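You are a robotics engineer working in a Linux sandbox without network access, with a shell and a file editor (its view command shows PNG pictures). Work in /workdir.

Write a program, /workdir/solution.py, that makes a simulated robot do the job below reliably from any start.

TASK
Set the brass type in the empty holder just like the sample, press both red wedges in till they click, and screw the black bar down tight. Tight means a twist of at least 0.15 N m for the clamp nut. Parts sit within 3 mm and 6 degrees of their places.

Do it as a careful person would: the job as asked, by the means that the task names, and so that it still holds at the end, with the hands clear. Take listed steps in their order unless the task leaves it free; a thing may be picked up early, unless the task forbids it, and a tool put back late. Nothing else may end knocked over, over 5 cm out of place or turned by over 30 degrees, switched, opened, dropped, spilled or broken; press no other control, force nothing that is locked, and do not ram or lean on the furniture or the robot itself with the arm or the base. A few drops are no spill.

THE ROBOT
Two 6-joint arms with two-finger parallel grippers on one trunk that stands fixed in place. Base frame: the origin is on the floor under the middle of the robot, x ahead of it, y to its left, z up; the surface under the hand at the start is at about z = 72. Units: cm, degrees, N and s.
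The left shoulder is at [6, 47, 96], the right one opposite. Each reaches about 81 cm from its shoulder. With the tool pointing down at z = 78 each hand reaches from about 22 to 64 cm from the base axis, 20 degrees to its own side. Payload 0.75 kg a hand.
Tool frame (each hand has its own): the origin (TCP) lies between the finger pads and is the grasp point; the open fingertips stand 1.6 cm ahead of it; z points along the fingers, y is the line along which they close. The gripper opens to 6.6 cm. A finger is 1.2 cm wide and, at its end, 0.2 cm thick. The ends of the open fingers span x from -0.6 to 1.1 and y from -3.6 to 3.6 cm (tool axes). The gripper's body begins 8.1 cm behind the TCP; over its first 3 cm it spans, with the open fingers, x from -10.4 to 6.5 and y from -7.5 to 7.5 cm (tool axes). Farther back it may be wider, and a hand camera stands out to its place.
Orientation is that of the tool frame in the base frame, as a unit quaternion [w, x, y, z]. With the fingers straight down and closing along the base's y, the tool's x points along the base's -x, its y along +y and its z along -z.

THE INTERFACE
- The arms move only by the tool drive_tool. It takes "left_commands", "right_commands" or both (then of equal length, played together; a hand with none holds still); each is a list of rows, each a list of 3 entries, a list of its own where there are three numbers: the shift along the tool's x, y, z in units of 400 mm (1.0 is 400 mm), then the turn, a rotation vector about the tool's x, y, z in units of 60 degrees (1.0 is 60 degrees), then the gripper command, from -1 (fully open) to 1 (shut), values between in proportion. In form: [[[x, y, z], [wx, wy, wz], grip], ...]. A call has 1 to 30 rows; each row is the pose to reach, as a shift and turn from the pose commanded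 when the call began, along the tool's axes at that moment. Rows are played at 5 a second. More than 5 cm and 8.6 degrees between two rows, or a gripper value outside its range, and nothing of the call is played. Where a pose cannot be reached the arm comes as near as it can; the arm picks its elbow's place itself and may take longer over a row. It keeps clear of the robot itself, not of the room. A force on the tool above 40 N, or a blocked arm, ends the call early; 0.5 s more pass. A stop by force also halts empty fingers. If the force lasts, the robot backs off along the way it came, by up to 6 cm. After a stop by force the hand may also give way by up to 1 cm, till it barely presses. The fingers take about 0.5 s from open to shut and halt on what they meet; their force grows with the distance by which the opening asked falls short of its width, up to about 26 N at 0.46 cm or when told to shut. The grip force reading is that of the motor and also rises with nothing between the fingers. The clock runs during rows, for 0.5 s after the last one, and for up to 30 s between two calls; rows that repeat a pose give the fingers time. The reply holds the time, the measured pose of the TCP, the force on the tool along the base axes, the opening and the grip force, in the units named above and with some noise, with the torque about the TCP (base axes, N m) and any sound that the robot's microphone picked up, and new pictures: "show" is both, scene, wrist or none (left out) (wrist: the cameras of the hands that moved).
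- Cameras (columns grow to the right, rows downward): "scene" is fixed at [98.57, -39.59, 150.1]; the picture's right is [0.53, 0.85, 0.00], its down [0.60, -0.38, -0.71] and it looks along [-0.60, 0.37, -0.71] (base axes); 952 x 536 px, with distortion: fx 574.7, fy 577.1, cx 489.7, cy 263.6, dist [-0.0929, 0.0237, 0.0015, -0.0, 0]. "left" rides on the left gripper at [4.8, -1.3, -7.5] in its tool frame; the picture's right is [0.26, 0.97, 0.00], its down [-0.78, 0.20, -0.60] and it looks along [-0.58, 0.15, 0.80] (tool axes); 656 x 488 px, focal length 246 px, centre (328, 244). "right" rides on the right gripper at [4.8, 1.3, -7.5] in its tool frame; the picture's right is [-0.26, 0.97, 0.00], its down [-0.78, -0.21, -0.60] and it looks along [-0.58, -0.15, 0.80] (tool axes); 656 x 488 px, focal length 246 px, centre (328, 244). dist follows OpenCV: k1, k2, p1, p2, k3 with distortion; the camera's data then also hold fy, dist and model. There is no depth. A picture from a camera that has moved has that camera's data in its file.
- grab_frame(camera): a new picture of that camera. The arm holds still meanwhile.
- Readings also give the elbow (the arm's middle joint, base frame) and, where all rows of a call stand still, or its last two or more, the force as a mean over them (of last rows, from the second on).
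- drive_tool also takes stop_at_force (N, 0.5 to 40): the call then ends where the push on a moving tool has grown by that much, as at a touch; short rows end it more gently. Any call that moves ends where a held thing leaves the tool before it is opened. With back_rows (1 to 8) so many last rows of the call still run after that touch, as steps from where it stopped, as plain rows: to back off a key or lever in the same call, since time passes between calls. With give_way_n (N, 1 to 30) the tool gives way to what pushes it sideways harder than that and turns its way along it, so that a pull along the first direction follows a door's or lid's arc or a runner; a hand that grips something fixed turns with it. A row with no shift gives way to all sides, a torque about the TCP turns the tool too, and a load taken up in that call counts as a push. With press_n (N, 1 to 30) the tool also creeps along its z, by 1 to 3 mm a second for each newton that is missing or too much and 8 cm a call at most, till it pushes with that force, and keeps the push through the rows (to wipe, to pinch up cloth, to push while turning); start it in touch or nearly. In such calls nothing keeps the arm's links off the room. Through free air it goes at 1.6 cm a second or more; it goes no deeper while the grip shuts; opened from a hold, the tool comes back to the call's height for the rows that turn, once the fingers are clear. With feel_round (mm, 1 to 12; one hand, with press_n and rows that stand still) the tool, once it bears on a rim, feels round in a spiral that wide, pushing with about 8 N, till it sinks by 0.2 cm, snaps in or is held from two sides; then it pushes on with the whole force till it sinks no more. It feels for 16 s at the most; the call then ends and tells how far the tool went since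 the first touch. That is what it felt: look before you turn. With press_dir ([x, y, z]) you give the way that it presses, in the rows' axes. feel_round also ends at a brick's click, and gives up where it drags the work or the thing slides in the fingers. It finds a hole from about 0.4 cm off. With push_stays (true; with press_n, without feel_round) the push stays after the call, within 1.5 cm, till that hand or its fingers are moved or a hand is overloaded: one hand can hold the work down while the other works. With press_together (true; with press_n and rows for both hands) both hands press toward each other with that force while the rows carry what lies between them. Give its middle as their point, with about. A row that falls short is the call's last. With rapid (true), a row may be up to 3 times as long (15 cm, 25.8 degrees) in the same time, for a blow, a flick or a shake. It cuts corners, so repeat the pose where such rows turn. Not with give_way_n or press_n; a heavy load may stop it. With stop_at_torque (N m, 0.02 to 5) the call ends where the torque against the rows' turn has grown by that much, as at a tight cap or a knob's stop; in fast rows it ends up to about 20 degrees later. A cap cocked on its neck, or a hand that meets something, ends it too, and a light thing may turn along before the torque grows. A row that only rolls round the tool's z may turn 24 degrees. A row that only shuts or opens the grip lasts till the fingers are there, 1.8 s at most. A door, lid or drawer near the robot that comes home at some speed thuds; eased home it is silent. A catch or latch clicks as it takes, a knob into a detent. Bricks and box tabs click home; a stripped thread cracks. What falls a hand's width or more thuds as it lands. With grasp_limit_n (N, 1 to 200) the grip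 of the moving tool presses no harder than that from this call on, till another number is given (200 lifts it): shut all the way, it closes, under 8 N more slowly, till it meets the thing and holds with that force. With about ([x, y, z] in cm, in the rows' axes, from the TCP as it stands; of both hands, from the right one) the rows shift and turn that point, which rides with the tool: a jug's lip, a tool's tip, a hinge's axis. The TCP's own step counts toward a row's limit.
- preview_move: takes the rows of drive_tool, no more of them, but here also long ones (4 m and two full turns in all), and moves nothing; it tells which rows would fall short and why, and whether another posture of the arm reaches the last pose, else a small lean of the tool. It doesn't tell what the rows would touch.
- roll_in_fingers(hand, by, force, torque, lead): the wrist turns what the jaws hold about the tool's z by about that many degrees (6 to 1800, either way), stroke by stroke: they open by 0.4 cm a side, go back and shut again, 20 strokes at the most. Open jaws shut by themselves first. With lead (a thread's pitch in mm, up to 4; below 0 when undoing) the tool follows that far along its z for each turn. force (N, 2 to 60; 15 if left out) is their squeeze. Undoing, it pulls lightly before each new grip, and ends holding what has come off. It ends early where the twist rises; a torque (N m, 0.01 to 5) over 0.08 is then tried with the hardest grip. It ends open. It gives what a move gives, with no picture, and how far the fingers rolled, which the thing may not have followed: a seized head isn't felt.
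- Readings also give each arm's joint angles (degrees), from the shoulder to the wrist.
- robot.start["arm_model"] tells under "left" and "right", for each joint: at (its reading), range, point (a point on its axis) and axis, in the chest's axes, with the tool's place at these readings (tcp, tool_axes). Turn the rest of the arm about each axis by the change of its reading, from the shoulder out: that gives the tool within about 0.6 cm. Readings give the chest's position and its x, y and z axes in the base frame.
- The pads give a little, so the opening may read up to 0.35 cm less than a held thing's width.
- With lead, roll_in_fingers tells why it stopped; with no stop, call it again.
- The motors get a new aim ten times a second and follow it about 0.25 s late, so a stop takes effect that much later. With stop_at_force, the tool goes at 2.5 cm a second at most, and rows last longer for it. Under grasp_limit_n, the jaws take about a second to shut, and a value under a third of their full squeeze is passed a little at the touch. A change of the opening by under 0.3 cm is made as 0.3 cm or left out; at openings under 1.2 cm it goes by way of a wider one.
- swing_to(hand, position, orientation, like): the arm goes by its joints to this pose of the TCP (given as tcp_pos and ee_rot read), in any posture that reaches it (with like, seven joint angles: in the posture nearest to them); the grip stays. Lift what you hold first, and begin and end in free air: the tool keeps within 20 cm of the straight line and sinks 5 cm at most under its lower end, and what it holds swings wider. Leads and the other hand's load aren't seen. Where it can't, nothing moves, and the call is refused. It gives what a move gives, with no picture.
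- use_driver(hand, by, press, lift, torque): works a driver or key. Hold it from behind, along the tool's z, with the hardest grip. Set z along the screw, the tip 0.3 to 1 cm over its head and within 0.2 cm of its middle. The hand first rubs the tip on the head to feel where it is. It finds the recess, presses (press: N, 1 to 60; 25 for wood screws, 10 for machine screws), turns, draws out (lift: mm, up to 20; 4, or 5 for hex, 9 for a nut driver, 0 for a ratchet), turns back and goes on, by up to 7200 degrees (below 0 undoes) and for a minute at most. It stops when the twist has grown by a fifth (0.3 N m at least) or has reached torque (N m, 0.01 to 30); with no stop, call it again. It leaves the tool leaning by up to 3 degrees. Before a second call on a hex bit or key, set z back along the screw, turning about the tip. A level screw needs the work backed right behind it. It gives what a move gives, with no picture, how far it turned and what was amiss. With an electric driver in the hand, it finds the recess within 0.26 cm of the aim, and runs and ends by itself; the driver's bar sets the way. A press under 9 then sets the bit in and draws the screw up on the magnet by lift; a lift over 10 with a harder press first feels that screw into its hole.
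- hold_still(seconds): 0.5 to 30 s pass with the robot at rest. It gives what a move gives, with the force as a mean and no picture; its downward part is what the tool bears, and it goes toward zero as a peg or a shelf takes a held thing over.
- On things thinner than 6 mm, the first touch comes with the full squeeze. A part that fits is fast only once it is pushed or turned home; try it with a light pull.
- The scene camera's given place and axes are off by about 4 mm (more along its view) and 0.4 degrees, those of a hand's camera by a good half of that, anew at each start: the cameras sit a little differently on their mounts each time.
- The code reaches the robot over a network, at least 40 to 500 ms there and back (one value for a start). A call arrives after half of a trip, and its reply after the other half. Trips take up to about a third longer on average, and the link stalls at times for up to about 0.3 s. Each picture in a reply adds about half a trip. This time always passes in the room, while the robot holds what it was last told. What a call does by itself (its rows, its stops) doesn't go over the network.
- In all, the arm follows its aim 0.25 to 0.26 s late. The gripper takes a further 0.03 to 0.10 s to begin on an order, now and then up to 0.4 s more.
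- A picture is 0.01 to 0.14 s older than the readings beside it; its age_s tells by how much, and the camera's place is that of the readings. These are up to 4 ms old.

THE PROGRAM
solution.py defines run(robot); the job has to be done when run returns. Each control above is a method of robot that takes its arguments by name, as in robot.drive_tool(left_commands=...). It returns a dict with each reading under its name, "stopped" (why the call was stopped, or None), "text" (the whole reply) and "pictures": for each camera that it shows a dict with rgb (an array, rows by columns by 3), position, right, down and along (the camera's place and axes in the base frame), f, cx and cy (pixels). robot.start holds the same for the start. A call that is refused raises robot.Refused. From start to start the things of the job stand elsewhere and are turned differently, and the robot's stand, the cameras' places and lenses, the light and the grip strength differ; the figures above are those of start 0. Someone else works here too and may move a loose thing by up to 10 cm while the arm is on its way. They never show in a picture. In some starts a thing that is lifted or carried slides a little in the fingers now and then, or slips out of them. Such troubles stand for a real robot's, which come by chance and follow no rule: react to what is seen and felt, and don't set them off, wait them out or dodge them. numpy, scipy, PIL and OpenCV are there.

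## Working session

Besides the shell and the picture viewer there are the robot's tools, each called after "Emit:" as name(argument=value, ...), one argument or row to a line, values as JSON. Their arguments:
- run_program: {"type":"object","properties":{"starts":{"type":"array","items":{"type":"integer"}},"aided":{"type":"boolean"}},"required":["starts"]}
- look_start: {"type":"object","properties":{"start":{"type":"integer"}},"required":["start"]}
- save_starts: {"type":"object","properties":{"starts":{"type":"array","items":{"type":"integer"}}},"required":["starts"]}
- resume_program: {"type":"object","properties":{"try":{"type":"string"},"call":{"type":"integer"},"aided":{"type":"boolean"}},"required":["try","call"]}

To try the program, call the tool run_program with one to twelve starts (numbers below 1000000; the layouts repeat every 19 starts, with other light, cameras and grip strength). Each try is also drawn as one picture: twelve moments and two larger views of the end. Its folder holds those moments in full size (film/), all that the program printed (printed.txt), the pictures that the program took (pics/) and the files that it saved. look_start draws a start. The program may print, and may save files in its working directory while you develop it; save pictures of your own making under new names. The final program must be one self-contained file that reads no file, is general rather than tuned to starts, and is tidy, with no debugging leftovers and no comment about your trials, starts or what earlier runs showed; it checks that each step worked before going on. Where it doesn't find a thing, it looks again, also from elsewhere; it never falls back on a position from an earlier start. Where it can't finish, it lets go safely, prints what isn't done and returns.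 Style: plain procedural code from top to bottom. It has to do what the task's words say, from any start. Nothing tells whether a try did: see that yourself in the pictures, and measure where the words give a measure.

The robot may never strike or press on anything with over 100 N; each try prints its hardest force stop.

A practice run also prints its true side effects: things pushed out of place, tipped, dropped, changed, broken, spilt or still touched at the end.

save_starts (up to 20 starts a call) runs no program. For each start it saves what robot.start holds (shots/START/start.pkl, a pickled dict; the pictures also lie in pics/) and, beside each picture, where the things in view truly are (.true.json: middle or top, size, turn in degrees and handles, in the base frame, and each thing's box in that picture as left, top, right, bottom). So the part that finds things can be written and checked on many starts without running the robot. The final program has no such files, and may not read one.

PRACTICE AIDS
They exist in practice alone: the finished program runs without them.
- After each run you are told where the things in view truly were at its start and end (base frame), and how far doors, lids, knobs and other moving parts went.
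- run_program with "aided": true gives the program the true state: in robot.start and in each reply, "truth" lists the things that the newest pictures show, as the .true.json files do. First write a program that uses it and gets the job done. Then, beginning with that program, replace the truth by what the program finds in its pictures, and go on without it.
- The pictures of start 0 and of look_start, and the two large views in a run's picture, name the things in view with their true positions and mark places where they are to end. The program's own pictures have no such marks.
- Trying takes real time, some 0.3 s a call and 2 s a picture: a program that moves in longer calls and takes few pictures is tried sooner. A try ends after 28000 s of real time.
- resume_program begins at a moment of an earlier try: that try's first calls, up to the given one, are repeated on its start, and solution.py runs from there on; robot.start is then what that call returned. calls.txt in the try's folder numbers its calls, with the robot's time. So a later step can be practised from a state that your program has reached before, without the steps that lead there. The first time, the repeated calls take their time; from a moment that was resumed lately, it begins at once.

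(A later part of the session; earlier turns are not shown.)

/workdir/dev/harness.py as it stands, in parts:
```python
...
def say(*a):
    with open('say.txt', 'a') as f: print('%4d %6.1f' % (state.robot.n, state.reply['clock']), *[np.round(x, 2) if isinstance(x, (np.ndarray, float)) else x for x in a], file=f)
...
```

```bash
cd /workdir && cat > s.sh <<'E'
#!/bin/bash
# s.sh [run] : the say log of the latest (or given) run
d=${1:-$(ls -d /workdir/runs/* | tail -1)}; [ -d "$d" ] || d=/workdir/runs/$1
sed 's/np.float64//g; s/namespace//g; s/  */ /g' $d/say.txt | cut -c1-170
E
chmod +x s.sh; ./s.sh
```

```text
 12 540.5 plan wedge left 5.58 [ -12.51 7.13 0.79 -112.14 26.95 112.2 ] tilt 37.45 False
 18 556.9 goal [ -2.55 6.05 1.31 4.71 -4.71 -89.91] 3.13
 20 562.7 in hand 0.88 [ 0.85 -0.02 -0.8 -0.17 -8.92 0.01] 2.01
 20 562.7 checkpoint wedge0
 21 564.4 entry [-0.03 0.56 1. 0.12 0.07 0.1 ]
 22 566.2 pack [-0.43 -0.59 1.18 -0.06 -0.22 -0.54]
 23 568.1 down [-0.28 0.08 -0.04 0.07 0.19 -0.11] [-1.02 0.75 4.42]
 24 569.7 6 [-0.21 0.06 -0.19 0.13 0.19 -0.18] [-4.07 2.63 7.12]
 25 571.5 10 [-0.17 0.05 -0.2 0.05 0.46 0.35] [ 0.48 -2.44 10.81]
 26 573.5 15 [-0.2 0.05 -0.2 0.15 0.29 -0.27] [ 1.06 -1.72 13.5 ]
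 27 575.6 20 [-0.12 0.09 -0.26 0.21 0.2 0.15] [ 2.21 -2.46 17.92]
 28 577.8 25 [-0.15 0.1 -0.25 0.21 0.06 -0.12] [ 4.43 -5.17 18.72]
 34 583.9 [([59.2, -3.5, 72.8], 127.0, 90), ([49.6, 5.3, 75.0], 90.0, 21)]
```

```bash
cd /workdir; ls; ls src dev runs; wc -l src/*.py; cat build.py; cat s.sh; cat dev/harness.py
```

```text
build.py
dev
pics
runs
s.sh
shots
solution.py
src
start0
tools
v
dev:
core.py
e1.py
e2.py
e3.py
e4.py
e5.py
e6.py
harness.py
lg.py
mock.py
show.py
t1.py
t10.py
t11.py
t12.py
t13.py
t14.py
t15.py
t16.py
t17.py
t18.py
t19.py
t2.py
t20.py
t21.py
t22.py
t3.py
t4.py
t5.py
t6.py
t7.py
t8.py
t9.py

runs:
002_start1
003_start0
004_start0
005_start0
005_start1
005_start2
005_start3
006_start0
006_start14
006_start3
006_start7
007_start0
007_start3
007_start7
008_start0
009_start0
010_start0
011_start0
012_start0
013_start0
014_start0
015_start0

src:
10_geometry.py
20_arm.py
30_camera.py
40_calibrate.py
50_parts.py
60_moves.py
70_grasp.py
80_rows.py
   76 src/10_geometry.py
  153 src/20_arm.py
  161 src/30_camera.py
  190 src/40_calibrate.py
  263 src/50_parts.py
  207 src/60_moves.py
  215 src/70_grasp.py
  103 src/80_rows.py
 1368 total
import sys,glob
parts=sorted(glob.glob('/workdir/src/*.py'))
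text=''.join(open(p).read() for p in parts)
open('/workdir/dev/core.py','w').write(text)
for extra in sys.argv[1:]: text+='\n'+open(extra).read()
if len(sys.argv)>1: open('/workdir/solution.py','w').write(text)
#!/bin/bash
# s.sh [run] : the say log of the latest (or given) run
d=${1:-$(ls -d /workdir/runs/* | tail -1)}; [ -d "$d" ] || d=/workdir/runs/$1
sed 's/np.float64//g; s/namespace//g; s/  */ /g' $d/say.txt | cut -c1-170

# ================= dev harness
import pickle, time, traceback, os, sys
LOG = []
class Spy:
    def __init__(self, robot):
        self.r = robot; self.start = robot.start; self.Refused = robot.Refused; self.n = 0; self.tag = ''
    def __getattr__(self, name):
        def call(**kw):
            r = getattr(self.r, name)(**kw); self.n += 1
            e = {k: v for k, v in r.items() if k != 'pictures'}
            e['pictures'] = {c: {k: (cv2.imencode('.png', v, [cv2.IMWRITE_PNG_COMPRESSION, 1])[1] if k == 'rgb' else v) for k, v in p.items()} for c, p in (r.get('pictures') or {}).items()}
            e.update(name=name, n=self.n, tag=self.tag, kw={k: v for k, v in kw.items() if not k.endswith('commands')},
                     moved=[k[:-9] for k in kw if k.endswith('commands')], rows=max([len(v) for k, v in kw.items() if k.endswith('commands')] + [0]),
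                     aim0=dict(state.aim), values=state.values.copy(), load=dict(state.load), asked=dict(state.asked))
            if LOG: LOG[-1]['aim'] = dict(state.aim)
            LOG.append(e); return r
        return call
def say(*a):
    with open('say.txt', 'a') as f: print('%4d %6.1f' % (state.robot.n, state.reply['clock']), *[np.round(x, 2) if isinstance(x, (np.ndarray, float)) else x for x in a], file=f)
def dump():
    if LOG: LOG[-1]['aim'] = dict(state.aim)
    keep = {k: v for k, v in vars(state).items() if k not in ('robot',)}
    pickle.dump((LOG, keep), open('log.pkl', 'wb'))
def checkpoint(name):
    keep = {k: v for k, v in vars(state).items() if k not in ('robot',)}
    pickle.dump(keep, open('cp_%s.pkl' % name, 'wb')); say('checkpoint', name)
def restore(robot, path):
    vars(state).update(pickle.load(open(path, 'rb'))); state.robot = robot; take_readings(robot.start)
def run(robot):
    np.set_printoptions(linewidth=200, suppress=True)
    try: main(Spy(robot))
    except Exception:
        print(traceback.format_exc()[-900:])
    finally: dump()
def start_up(robot):
    begin(robot)
    state.parts, state.random, state.numbers = [], np.random.default_rng(0), iter(range(10000))
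    _, state.sample = spot_holder(state.scene, np.eye(4), True)
    state.sample_boxes = [box(state.sample, (-5.3, -12.6, 0), (5.3, 12.6, 1.9)), box(state.sample, (-4.1, -11.8, 0), (4.1, 11.8, 4.6))]
    for h in HANDS:
        reset_aim(h)
        sight_camera(make_view(robot.start['pictures'][h], h), ((22, 0), (5, 0), (3, 3)))
    calibrate()
def truth_of(name):
    r = state.robot.grab_frame(camera='scene')
    return [(t['centre'], t['yaw'], t['tilt']) for t in r.get('truth', []) if name in t['name']]
def heard():
    t = state.reply['text']; return t[t.index('heard'):][:40].split('\n')[0] if 'heard' in t else ''
```

```bash
cd /workdir; cat src/00*.py src/10*.py src/20*.py src/30*.py
```

```text
"""Sets the brass type like the sample, wedges both rows and screws the bar down.

Lengths are in cm and angles in degrees. Poses are 4 x 4 matrices in the holder's frame: its origin
lies on the table under the holder's middle, y runs along the channels toward the wedges, z is up.
"""
import functools
import itertools
from types import SimpleNamespace as Record

import cv2
import numpy as np
from scipy.spatial.transform import Rotation

state = Record()


class Trouble(Exception):
    """A step did not work out."""


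# ---------------------------------------------------------------- poses

def frame(place=(0, 0, 0), axes=np.eye(3)):
    place, axes = np.asarray(place, float), np.asarray(axes, float)
    pose = np.zeros(np.broadcast_shapes(place.shape[:-1], axes.shape[:-2]) + (4, 4))
    pose[..., :3, :3], pose[..., :3, 3], pose[..., 3, 3] = axes, place, 1
    return pose


def shift(x=0., y=0., z=0.):
    return frame(np.stack(np.broadcast_arrays(x, y, z), -1))


def turn(axis, degrees):
    angle = np.radians(degrees)
    pose = np.zeros(np.shape(angle) + (4, 4))
    i, j = (axis + 1) % 3, (axis + 2) % 3
    pose[..., axis, axis] = pose[..., 3, 3] = 1
    pose[..., i, i] = pose[..., j, j] = np.cos(angle)
    pose[..., j, i] = np.sin(angle)
    pose[..., i, j] = -np.sin(angle)
    return pose


def inverse(pose):
    axes = np.swapaxes(pose[..., :3, :3], -1, -2)
    return frame(-(axes @ pose[..., :3, 3:])[..., 0], axes)


def carry(pose, points):
    return np.asarray(points, float) @ pose[:3, :3].T + pose[:3, 3]


def nudged(pose, step):
    """The pose shifted by step[:3] and turned about its own origin by step[3:], in fixed axes."""
    step = np.array(step, float)
    axes = Rotation.from_rotvec(step[..., 3:], degrees=True).as_matrix() @ pose[..., :3, :3]
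    return frame(pose[..., :3, 3] + step[..., :3], axes)


def gap(start, end):
    """The step that nudges start into end."""
    axes = end[..., :3, :3] @ np.swapaxes(start[..., :3, :3], -1, -2)
    return np.concatenate([end[..., :3, 3] - start[..., :3, 3],
                           Rotation.from_matrix(axes).as_rotvec(degrees=True)], -1)


def size(vector):
    return np.linalg.norm(vector, axis=-1)


def slopes(function, count):
    """A function's value at zero and its derivatives there, along a new last axis."""
    value = function(np.zeros(count))
    return value, np.stack([(function(1e-4 * unit) - value) / 1e-4 for unit in np.eye(count)], -1)


# ---------------------------------------------------------------- the arms

HANDS = ("left", "right")
SHOULDER = {"left": shift(6, 47, 96), "right": shift(6, -47, 96)}
JOINT_SIGN = {"left": np.array([-1, 1, 1, -1, 1, -1.]), "right": np.ones(6)}
UPPER_ARM, FOREARM, HAND_LENGTH, ELBOW_OFFSET = 30.594, 30.0, 19.974, 11.31
JOINT_LOW = np.array([-120, -95, 13, -120, 8, -171.])
JOINT_HIGH = np.array([120, 66, 160, 120, 122, 171.])
FULL_OPENING = 6.6
MASSES = np.array([1.0, 1.2, 0.45, -0.02])
SAG = np.array([0, .125, .08, .3, .3, 0])
FRICTION = np.array([.25, .65, .4, .15, .15, .25])
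COMPLIANCE = np.array([.77, .17, .24, .9, .4, 3.3])


def arm_chain(q):
    """Joint axes, a point on each and the tool's pose, all from the shoulder."""
    q = np.asarray(q, float)
    waist = turn(2, q[..., 0])
    upper = waist @ turn(1, q[..., 1] + ELBOW_OFFSET - 90)
    fore = waist @ turn(1, q[..., 1] + q[..., 2] - 90)
    rolled = fore @ turn(0, q[..., 3])
    hand = rolled @ turn(1, q[..., 4])
    elbow = UPPER_ARM * upper[..., :3, 0]
    wrist = elbow + FOREARM * fore[..., :3, 0]
    axes = [waist[..., :3, 2], waist[..., :3, 1], waist[..., :3, 1], fore[..., :3, 0], rolled[..., :3, 1],
            hand[..., :3, 0]]
    tool = frame(wrist + HAND_LENGTH * hand[..., :3, 0], (hand @ turn(0, q[..., 5]) @ turn(1, 90))[..., :3, :3])
    return np.stack(axes, -2), np.stack([0 * elbow, 0 * elbow, elbow, wrist, wrist, wrist], -2), tool


def arm_angles(tool):
    """Joint angles for a tool pose given from the shoulder; NaN where it is out of reach."""
    wrist = tool[..., :3, 3] - HAND_LENGTH * tool[..., :3, 2]
    span = size(wrist)
    pitch = np.arctan2(size(wrist[..., :2]), wrist[..., 2])
    with np.errstate(invalid="ignore"):
        upper = np.degrees(pitch - np.arccos((UPPER_ARM**2 + span**2 - FOREARM**2) / (2 * UPPER_ARM * span)))
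        fore = np.degrees(pitch + np.arccos((FOREARM**2 + span**2 - UPPER_ARM**2) / (2 * FOREARM * span)))
    waist = np.degrees(np.arctan2(wrist[..., 1], wrist[..., 0]))
    m = turn(1, 90 - fore) @ turn(2, -waist) @ tool @ turn(1, -90)
    last = np.degrees([np.arctan2(m[..., 1, 0], -m[..., 2, 0]), np.arccos(np.clip(m[..., 0, 0], -1, 1)),
                       np.arctan2(m[..., 0, 1], m[..., 0, 2])])
    return np.stack([waist, upper - ELBOW_OFFSET, fore - upper + ELBOW_OFFSET, *last], -1)


def weight_levers(q):
    """Torque (N m) on each joint from 1 kg at the elbow, the wrist, the TCP and 1 m beside the TCP."""
    axes, pivots, tool = arm_chain(q)
    points = np.stack([pivots[..., 2, :], pivots[..., 3, :], tool[..., :3, 3]], -2)
    arms = points[..., None, :, :] - pivots[..., :, None, :]
    arms[..., 3:, 0, :] = 0
    arms = np.concatenate([arms, 100 * tool[..., None, None, :3, 0] + 0 * arms[..., :1, :]], -2)
    return .0981 * (arms[..., 0] * axes[..., None, 1] - arms[..., 1] * axes[..., None, 0])


def weight_torques(hand, q):
    return weight_levers(q) @ (MASSES + [0, 0, state.load[hand], 0])


def jacobian(q, point):
    """Motion (cm, degrees) of a point fixed in the tool, per degree of each joint, in base axes."""
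    axes, pivots, tool = arm_chain(q)
    return np.vstack([np.radians(np.cross(axes, carry(tool, point) - pivots)).T, axes.T])


def tool_pose(hand, q, model=None):
    """Where the tool truly is when the joints read q."""
    arm = (model or state.model).arms[hand]
    return arm.shoulder @ arm_chain(q + arm.offset + arm.flex * weight_torques(hand, q))[2]


def joints_for(hand, tool):
    """What the joints read when the tool truly has this pose."""
    arm = state.model.arms[hand]
    q = arm_angles(inverse(arm.shoulder) @ tool) - arm.offset
    return q - arm.flex * weight_torques(hand, q - arm.flex * weight_torques(hand, q))


def joint_room(q):
    """Degrees left to the nearest joint limit; negative where the pose is out of reach."""
    return np.nan_to_num(np.minimum(q - JOINT_LOW, JOINT_HIGH - q).min(-1), nan=-99)


def take_readings(reply):
    state.reply = reply
    for hand in HANDS:
        q = np.delete(reply[hand + "_joint angles"], 2) * JOINT_SIGN[hand]
        w, x, y, z = reply[hand + "_ee_rot"]
        read = frame(reply[hand + "_tcp_pos"], Rotation.from_quat([x, y, z, w]).as_matrix())
        miss = gap(SHOULDER[hand] @ arm_chain(q)[2], read)
        weights = np.array([100, 100, 100, 15, 15, 15.])
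        slope = jacobian(q, (0, 0, 0)) * weights[:, None]
        state.joints[hand] = q + np.linalg.solve(slope.T @ slope + 900 * np.eye(6), slope.T @ (miss * weights))
        state.opening[hand] = reply[hand + "_width"]


def play(hand, aims, **options):
    """Sends joint aims to an arm, one a row. Tells whether all of them were played."""
    poses, last = [], state.aim[hand]
    for aim in aims:
        step = gap(*arm_chain([last, aim])[2])
        count = int(max(size(step[:3]) / 4.8, size(step[3:]) / 8.3)) + 1
        poses += list(np.linspace(last, aim, count + 1)[1:])
        last = aim
    for first in range(0, len(poses), 30):
        part = np.array(poses[first:first + 30])
        steps = gap(np.eye(4), inverse(arm_chain(state.aim[hand])[2]) @ arm_chain(part)[2])
        grip = float(np.clip(1 - 2 * state.asked[hand] / FULL_OPENING, -1, 1))
        rows = [[(step[:3] / 40).tolist(), (step[3:] / 60).tolist(), grip] for step in steps]
        reply = state.robot.drive_tool(**{hand + "_commands": rows}, **options)
        take_readings(reply)
        state.aim[hand] = part[-1]
        if reply["stopped"] or "out of reach" in reply["text"]:
            reset_aim(hand)
            return False
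    return True


def reset_aim(hand):
    """Makes the robot's commanded pose a known one again, without moving the arm."""
    q = state.joints[hand]
    state.aim[hand] = q - SAG * weight_torques(hand, q)
    pose = SHOULDER[hand] @ arm_chain(state.aim[hand])[2]
    orientation = np.roll(Rotation.from_matrix(pose[:3, :3]).as_quat(), 1)
    take_readings(state.robot.swing_to(hand=hand, position=pose[:3, 3].tolist(), orientation=orientation.tolist()))


def aims_for(hand, path):
    """Aims that lead the soft joints along a path of readings, against sag and friction."""
    sag, last = SAG * weight_torques(hand, path), state.joints[hand]
    lead = np.clip((state.aim[hand] - last + sag[0]) / FRICTION, -1, 1)
    aims = []
    for q, down in zip(path, sag):
        lead = np.clip(lead + (q - last) / .03, -1, 1)
        aims.append(q - down + lead * FRICTION)
        last = q
    return np.array(aims)


def follow(hand, corners, speed=20., rest=1, **options):
    """Moves through joint readings at a speed (cm/s), easing in and out."""
    corners = np.vstack([state.joints[hand], corners])
    fine = np.vstack([np.linspace(a, b, 8, endpoint=False) for a, b in zip(corners, corners[1:])] + [corners[-1]])
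    tools = arm_chain(fine)[2]
    steps = gap(tools[:-1], tools[1:])
    rows = np.r_[0, np.cumsum(np.maximum(size(steps[:, :3]) * 5 / speed, size(steps[:, 3:]) / 7.6) + 1e-6)]
    count = int(rows[-1] + 2)
    pace = np.cumsum(np.minimum(1, np.minimum(np.arange(1, count + 1) / 2, np.arange(count, 0, -1) / 3)))
    path = np.stack([np.interp(pace / pace[-1] * rows[-1], rows, column) for column in fine.T], -1)
    aims = aims_for(hand, path)
    return play(hand, list(aims) + [aims[-1]] * rest, **options)

# ---------------------------------------------------------------- cameras and edges

MOUNT = {"left": frame((4.765, -1.275, -7.44), Rotation.from_matrix(
             np.transpose([[.2553, .9669, 0], [-.7757, .2047, -.597], [-.577, .1525, .8024]])).as_matrix()),
         "right": frame((4.765, 1.275, -7.44), Rotation.from_matrix(
             np.transpose([[-.2553, .9669, 0], [-.7757, -.2047, -.597], [-.577, -.1525, .8024]])).as_matrix())}
# A finger's cross-sections: height along the tool, its span in x, and its span outward from the opening.
FINGER = np.array([[1.75, -.35, .8, -.1, .2], [-2.7, -.8, 1.65, .3, 1.75], [-3.9, -1, 2.4, .4, 2.4],
                   [-4.7, -1.1, 2.65, .5, 2.7], [-5.7, -1.2, 2.55, .5, 2.7], [-7, -1.2, 2.1, .5, 2.7]])


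def finger_corners(opening, side):
    return np.array([[(x, side * (y + opening / 2), z) for x, y in ((x0, y0), (x1, y0), (x1, y1), (x0, y1))]
                     for z, x0, x1, y0, y1 in FINGER])


def make_view(picture, hand=None):
    view = Record(hand=hand, image=picture["rgb"].astype(np.float32), dist=picture.get("dist"),
                  focal=np.array([picture["f"], picture.get("fy", picture["f"])]),
                  centre=np.array([picture["cx"], picture["cy"]]) - .5)
    view.hidden = np.zeros(view.image.shape[:2], np.uint8)
    if hand is None:
        axes = np.transpose([picture["right"], picture["down"], picture["along"]])
        view.pose = frame(picture["position"], Rotation.from_matrix(axes).as_matrix())
        return view
    view.joints, view.opening = state.joints[hand], state.opening[hand]
    view.pose = state.model.arms[hand].mount
    for side in (-1, 1):
        rings = project(view, finger_corners(view.opening, side)).clip(-3000, 3000).astype(np.int32)
        for pair in zip(rings, rings[1:]):
            cv2.fillConvexPoly(view.hidden, cv2.convexHull(np.vstack(pair)), 1)
    view.hidden = cv2.dilate(view.hidden, np.ones((9, 9), np.uint8))
    view.pose = tool_pose(hand, view.joints) @ view.pose
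    return view


def snap(hand):
    play(hand, [state.aim[hand]], show="wrist")
    return make_view(state.reply["pictures"][hand], hand)


def project(view, points, pose=None):
    pose = view.pose if pose is None else pose
    seen = (points - pose[:3, 3]) @ pose[:3, :3]
    flat = seen[..., :2] / np.maximum(seen[..., 2:], .05)
    if view.dist is not None:
        k1, k2, p1, p2, _ = view.dist
        x, y = flat[..., :1], flat[..., 1:]
        r2 = np.minimum(x * x + y * y, 3)
        flat = flat * (1 + k1 * r2 + k2 * r2 * r2) + np.concatenate(
            [2 * p1 * x * y + p2 * (r2 + 2 * x * x), p1 * (r2 + 2 * y * y) + 2 * p2 * x * y], -1)
    return flat * view.focal + view.centre


def sample(image, pixels):
    pixels = np.asarray(pixels, np.float32)
    return cv2.remap(image, pixels[..., 0], pixels[..., 1], cv2.INTER_LINEAR)


def in_sight(view, pixels, margin=4):
    height, width = view.hidden.shape
    inside = np.clip(pixels, margin, [width - 1 - margin, height - 1 - margin])
    whole = inside.round().astype(int)
    return (inside == pixels).all(-1) & (view.hidden[whole[..., 1], whole[..., 0]] == 0)


def on_plane(pose, rays, height=0.):
    rays = rays @ pose[:3, :3].T
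    return pose[:3, 3] + rays * (height - pose[2, 3]) / rays[..., 2:]


def box(pose, low, high):
    """A solid box: the pose of its middle and its half sizes."""
    return pose @ frame(np.add(low, high) / 2), np.subtract(high, low) / 2


def behind(eye, points, boxes, margin=-.01):
    """Which points are hidden from the eye by any of the boxes."""
    hidden = np.zeros(len(points), bool)
    for pose, half in boxes:
        start = (eye - pose[:3, 3]) @ pose[:3, :3]
        ray = (points - eye) @ pose[:3, :3] + 1e-9
        a, b = (-half - margin - start) / ray, (half + margin - start) / ray
        enter, leave = np.minimum(a, b).max(1), np.maximum(a, b).min(1)
        hidden |= (enter < leave) & (enter < 1) & (leave > 0)
    return hidden


def edge_points(corners, colour, spacing=.25, closed=True):
    """Rows of point, direction and the colour that grows toward the left, along a line of corners."""
    corners = np.array(corners, float)
    rows = []
    for a, b in list(zip(corners, np.roll(corners, -1, 0)))[:None if closed else -1]:
        count = max(1, int(size(b - a) / spacing))
        for share in (np.arange(count) + .5) / count:
            rows.append([*(a + share * (b - a)), *((b - a) / size(b - a)), *colour])
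    return np.array(rows)


def rectangle(x0, x1, y0, y1, z):
    return [(x0, y0, z), (x1, y0, z), (x1, y1, z), (x0, y1, z)]


def circle(x, y, z, radius, count=24):
    return turn(2, np.arange(count) * 360 / count)[:, :3, 0] * radius + (x, y, z)


def grid(x0, x1, y0, y1, z, spacing):
    return np.stack(np.meshgrid(np.arange(x0, x1 + spacing / 2, spacing), np.arange(y0, y1 + spacing / 2, spacing), z,
                                indexing="ij"), -1)[:, :, 0]


# How an edge shows: as a step in a given colour, as a dark line, or as a step of any sign.
STEP, LINE, ANY = 0, 1, 2
CONTRAST = (.55, .45, .45, ANY)


def find_edges(view, pose, edges, reach):
    """Searches across each edge. Gives its pixel, the normal there and the strength found."""
    points = carry(pose, edges[:, :3])
    pixels = project(view, points)
    along = project(view, points + .01 * edges[:, 3:6] @ pose[:3, :3].T) - pixels
    along /= size(along)[:, None] + 1e-9
    normal = along[:, ::-1] * [1, -1]
    offsets = np.arange(-reach - 1.5, reach + 1.6, .5)
    line = pixels[:, None] + offsets[None, :, None] * normal[:, None]
    colours = sum(sample(view.image, line + side * along[:, None]) for side in (-1.5, -.5, .5, 1.5)) / 4
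    profile = (colours * edges[:, None, 6:9]).sum(-1)
    kind = edges[:, 9:]
    strength = np.select([kind == STEP, kind == LINE],
                         [profile[:, 4:] - profile[:, :-4], profile[:, 4:] + profile[:, :-4] - 2 * profile[:, 2:-2]],
                         size((colours[:, 4:] - colours[:, :-4]) * edges[:, None, 6:9]))
    offsets = offsets[2:-2]
    inner = strength[:, 1:-1]
    peaks = (inner >= strength[:, :-2]) & (inner >= strength[:, 2:])
    best = (peaks * np.sqrt(inner.clip(0)) * np.exp(-.5 * (offsets[1:-1] / reach)**2)).argmax(1) + 1
    a, b, c = (strength[np.arange(len(best)), best + i] for i in (-1, 0, 1))
    found = pixels + (offsets[best] + .25 * np.clip((a - c) / (a - 2 * b + c - 1e-6), -2, 2))[:, None] * normal
    return found, normal, np.where((b >= a) & (b >= c) & in_sight(view, found), b, 0)


def prism_edges(outline, low, high, eye, colour, spacing=.12):
    """The edges of an upright prism that face the eye: its outline against the room, and its creases."""
    outline = np.array(outline, float)[:, :2]
    ahead = np.roll(outline, -1, 0) - outline
    sides = (eye[0] - outline[:, 0]) * ahead[:, 1] - (eye[1] - outline[:, 1]) * ahead[:, 0] > 0
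    edges = []
    for i, (a, b) in enumerate(zip(outline, outline + ahead)):
        for start, end, left, right in (((*a, high), (*b, high), eye[2] > high, sides[i]),
                                        ((*a, low), (*b, low), sides[i], eye[2] < low),
                                        ((*a, low), (*a, high), sides[i - 1], sides[i])):
            if left != right:
                edges.append(edge_points([start, end] if left else [end, start], colour, spacing, False))
            elif left and (start[2] == end[2] or ahead[i] @ ahead[i - 1] < .8 * size(ahead[i]) * size(ahead[i - 1])):
                edges.append(edge_points([start, end], CONTRAST, spacing, False))
    return np.vstack(edges)


def carry_edges(pose, edges):
    return np.hstack([carry(pose, edges[:, :3]), edges[:, 3:6] @ pose[:3, :3].T, edges[:, 6:]])cat: 'src/00*.py': No such file or directory
```

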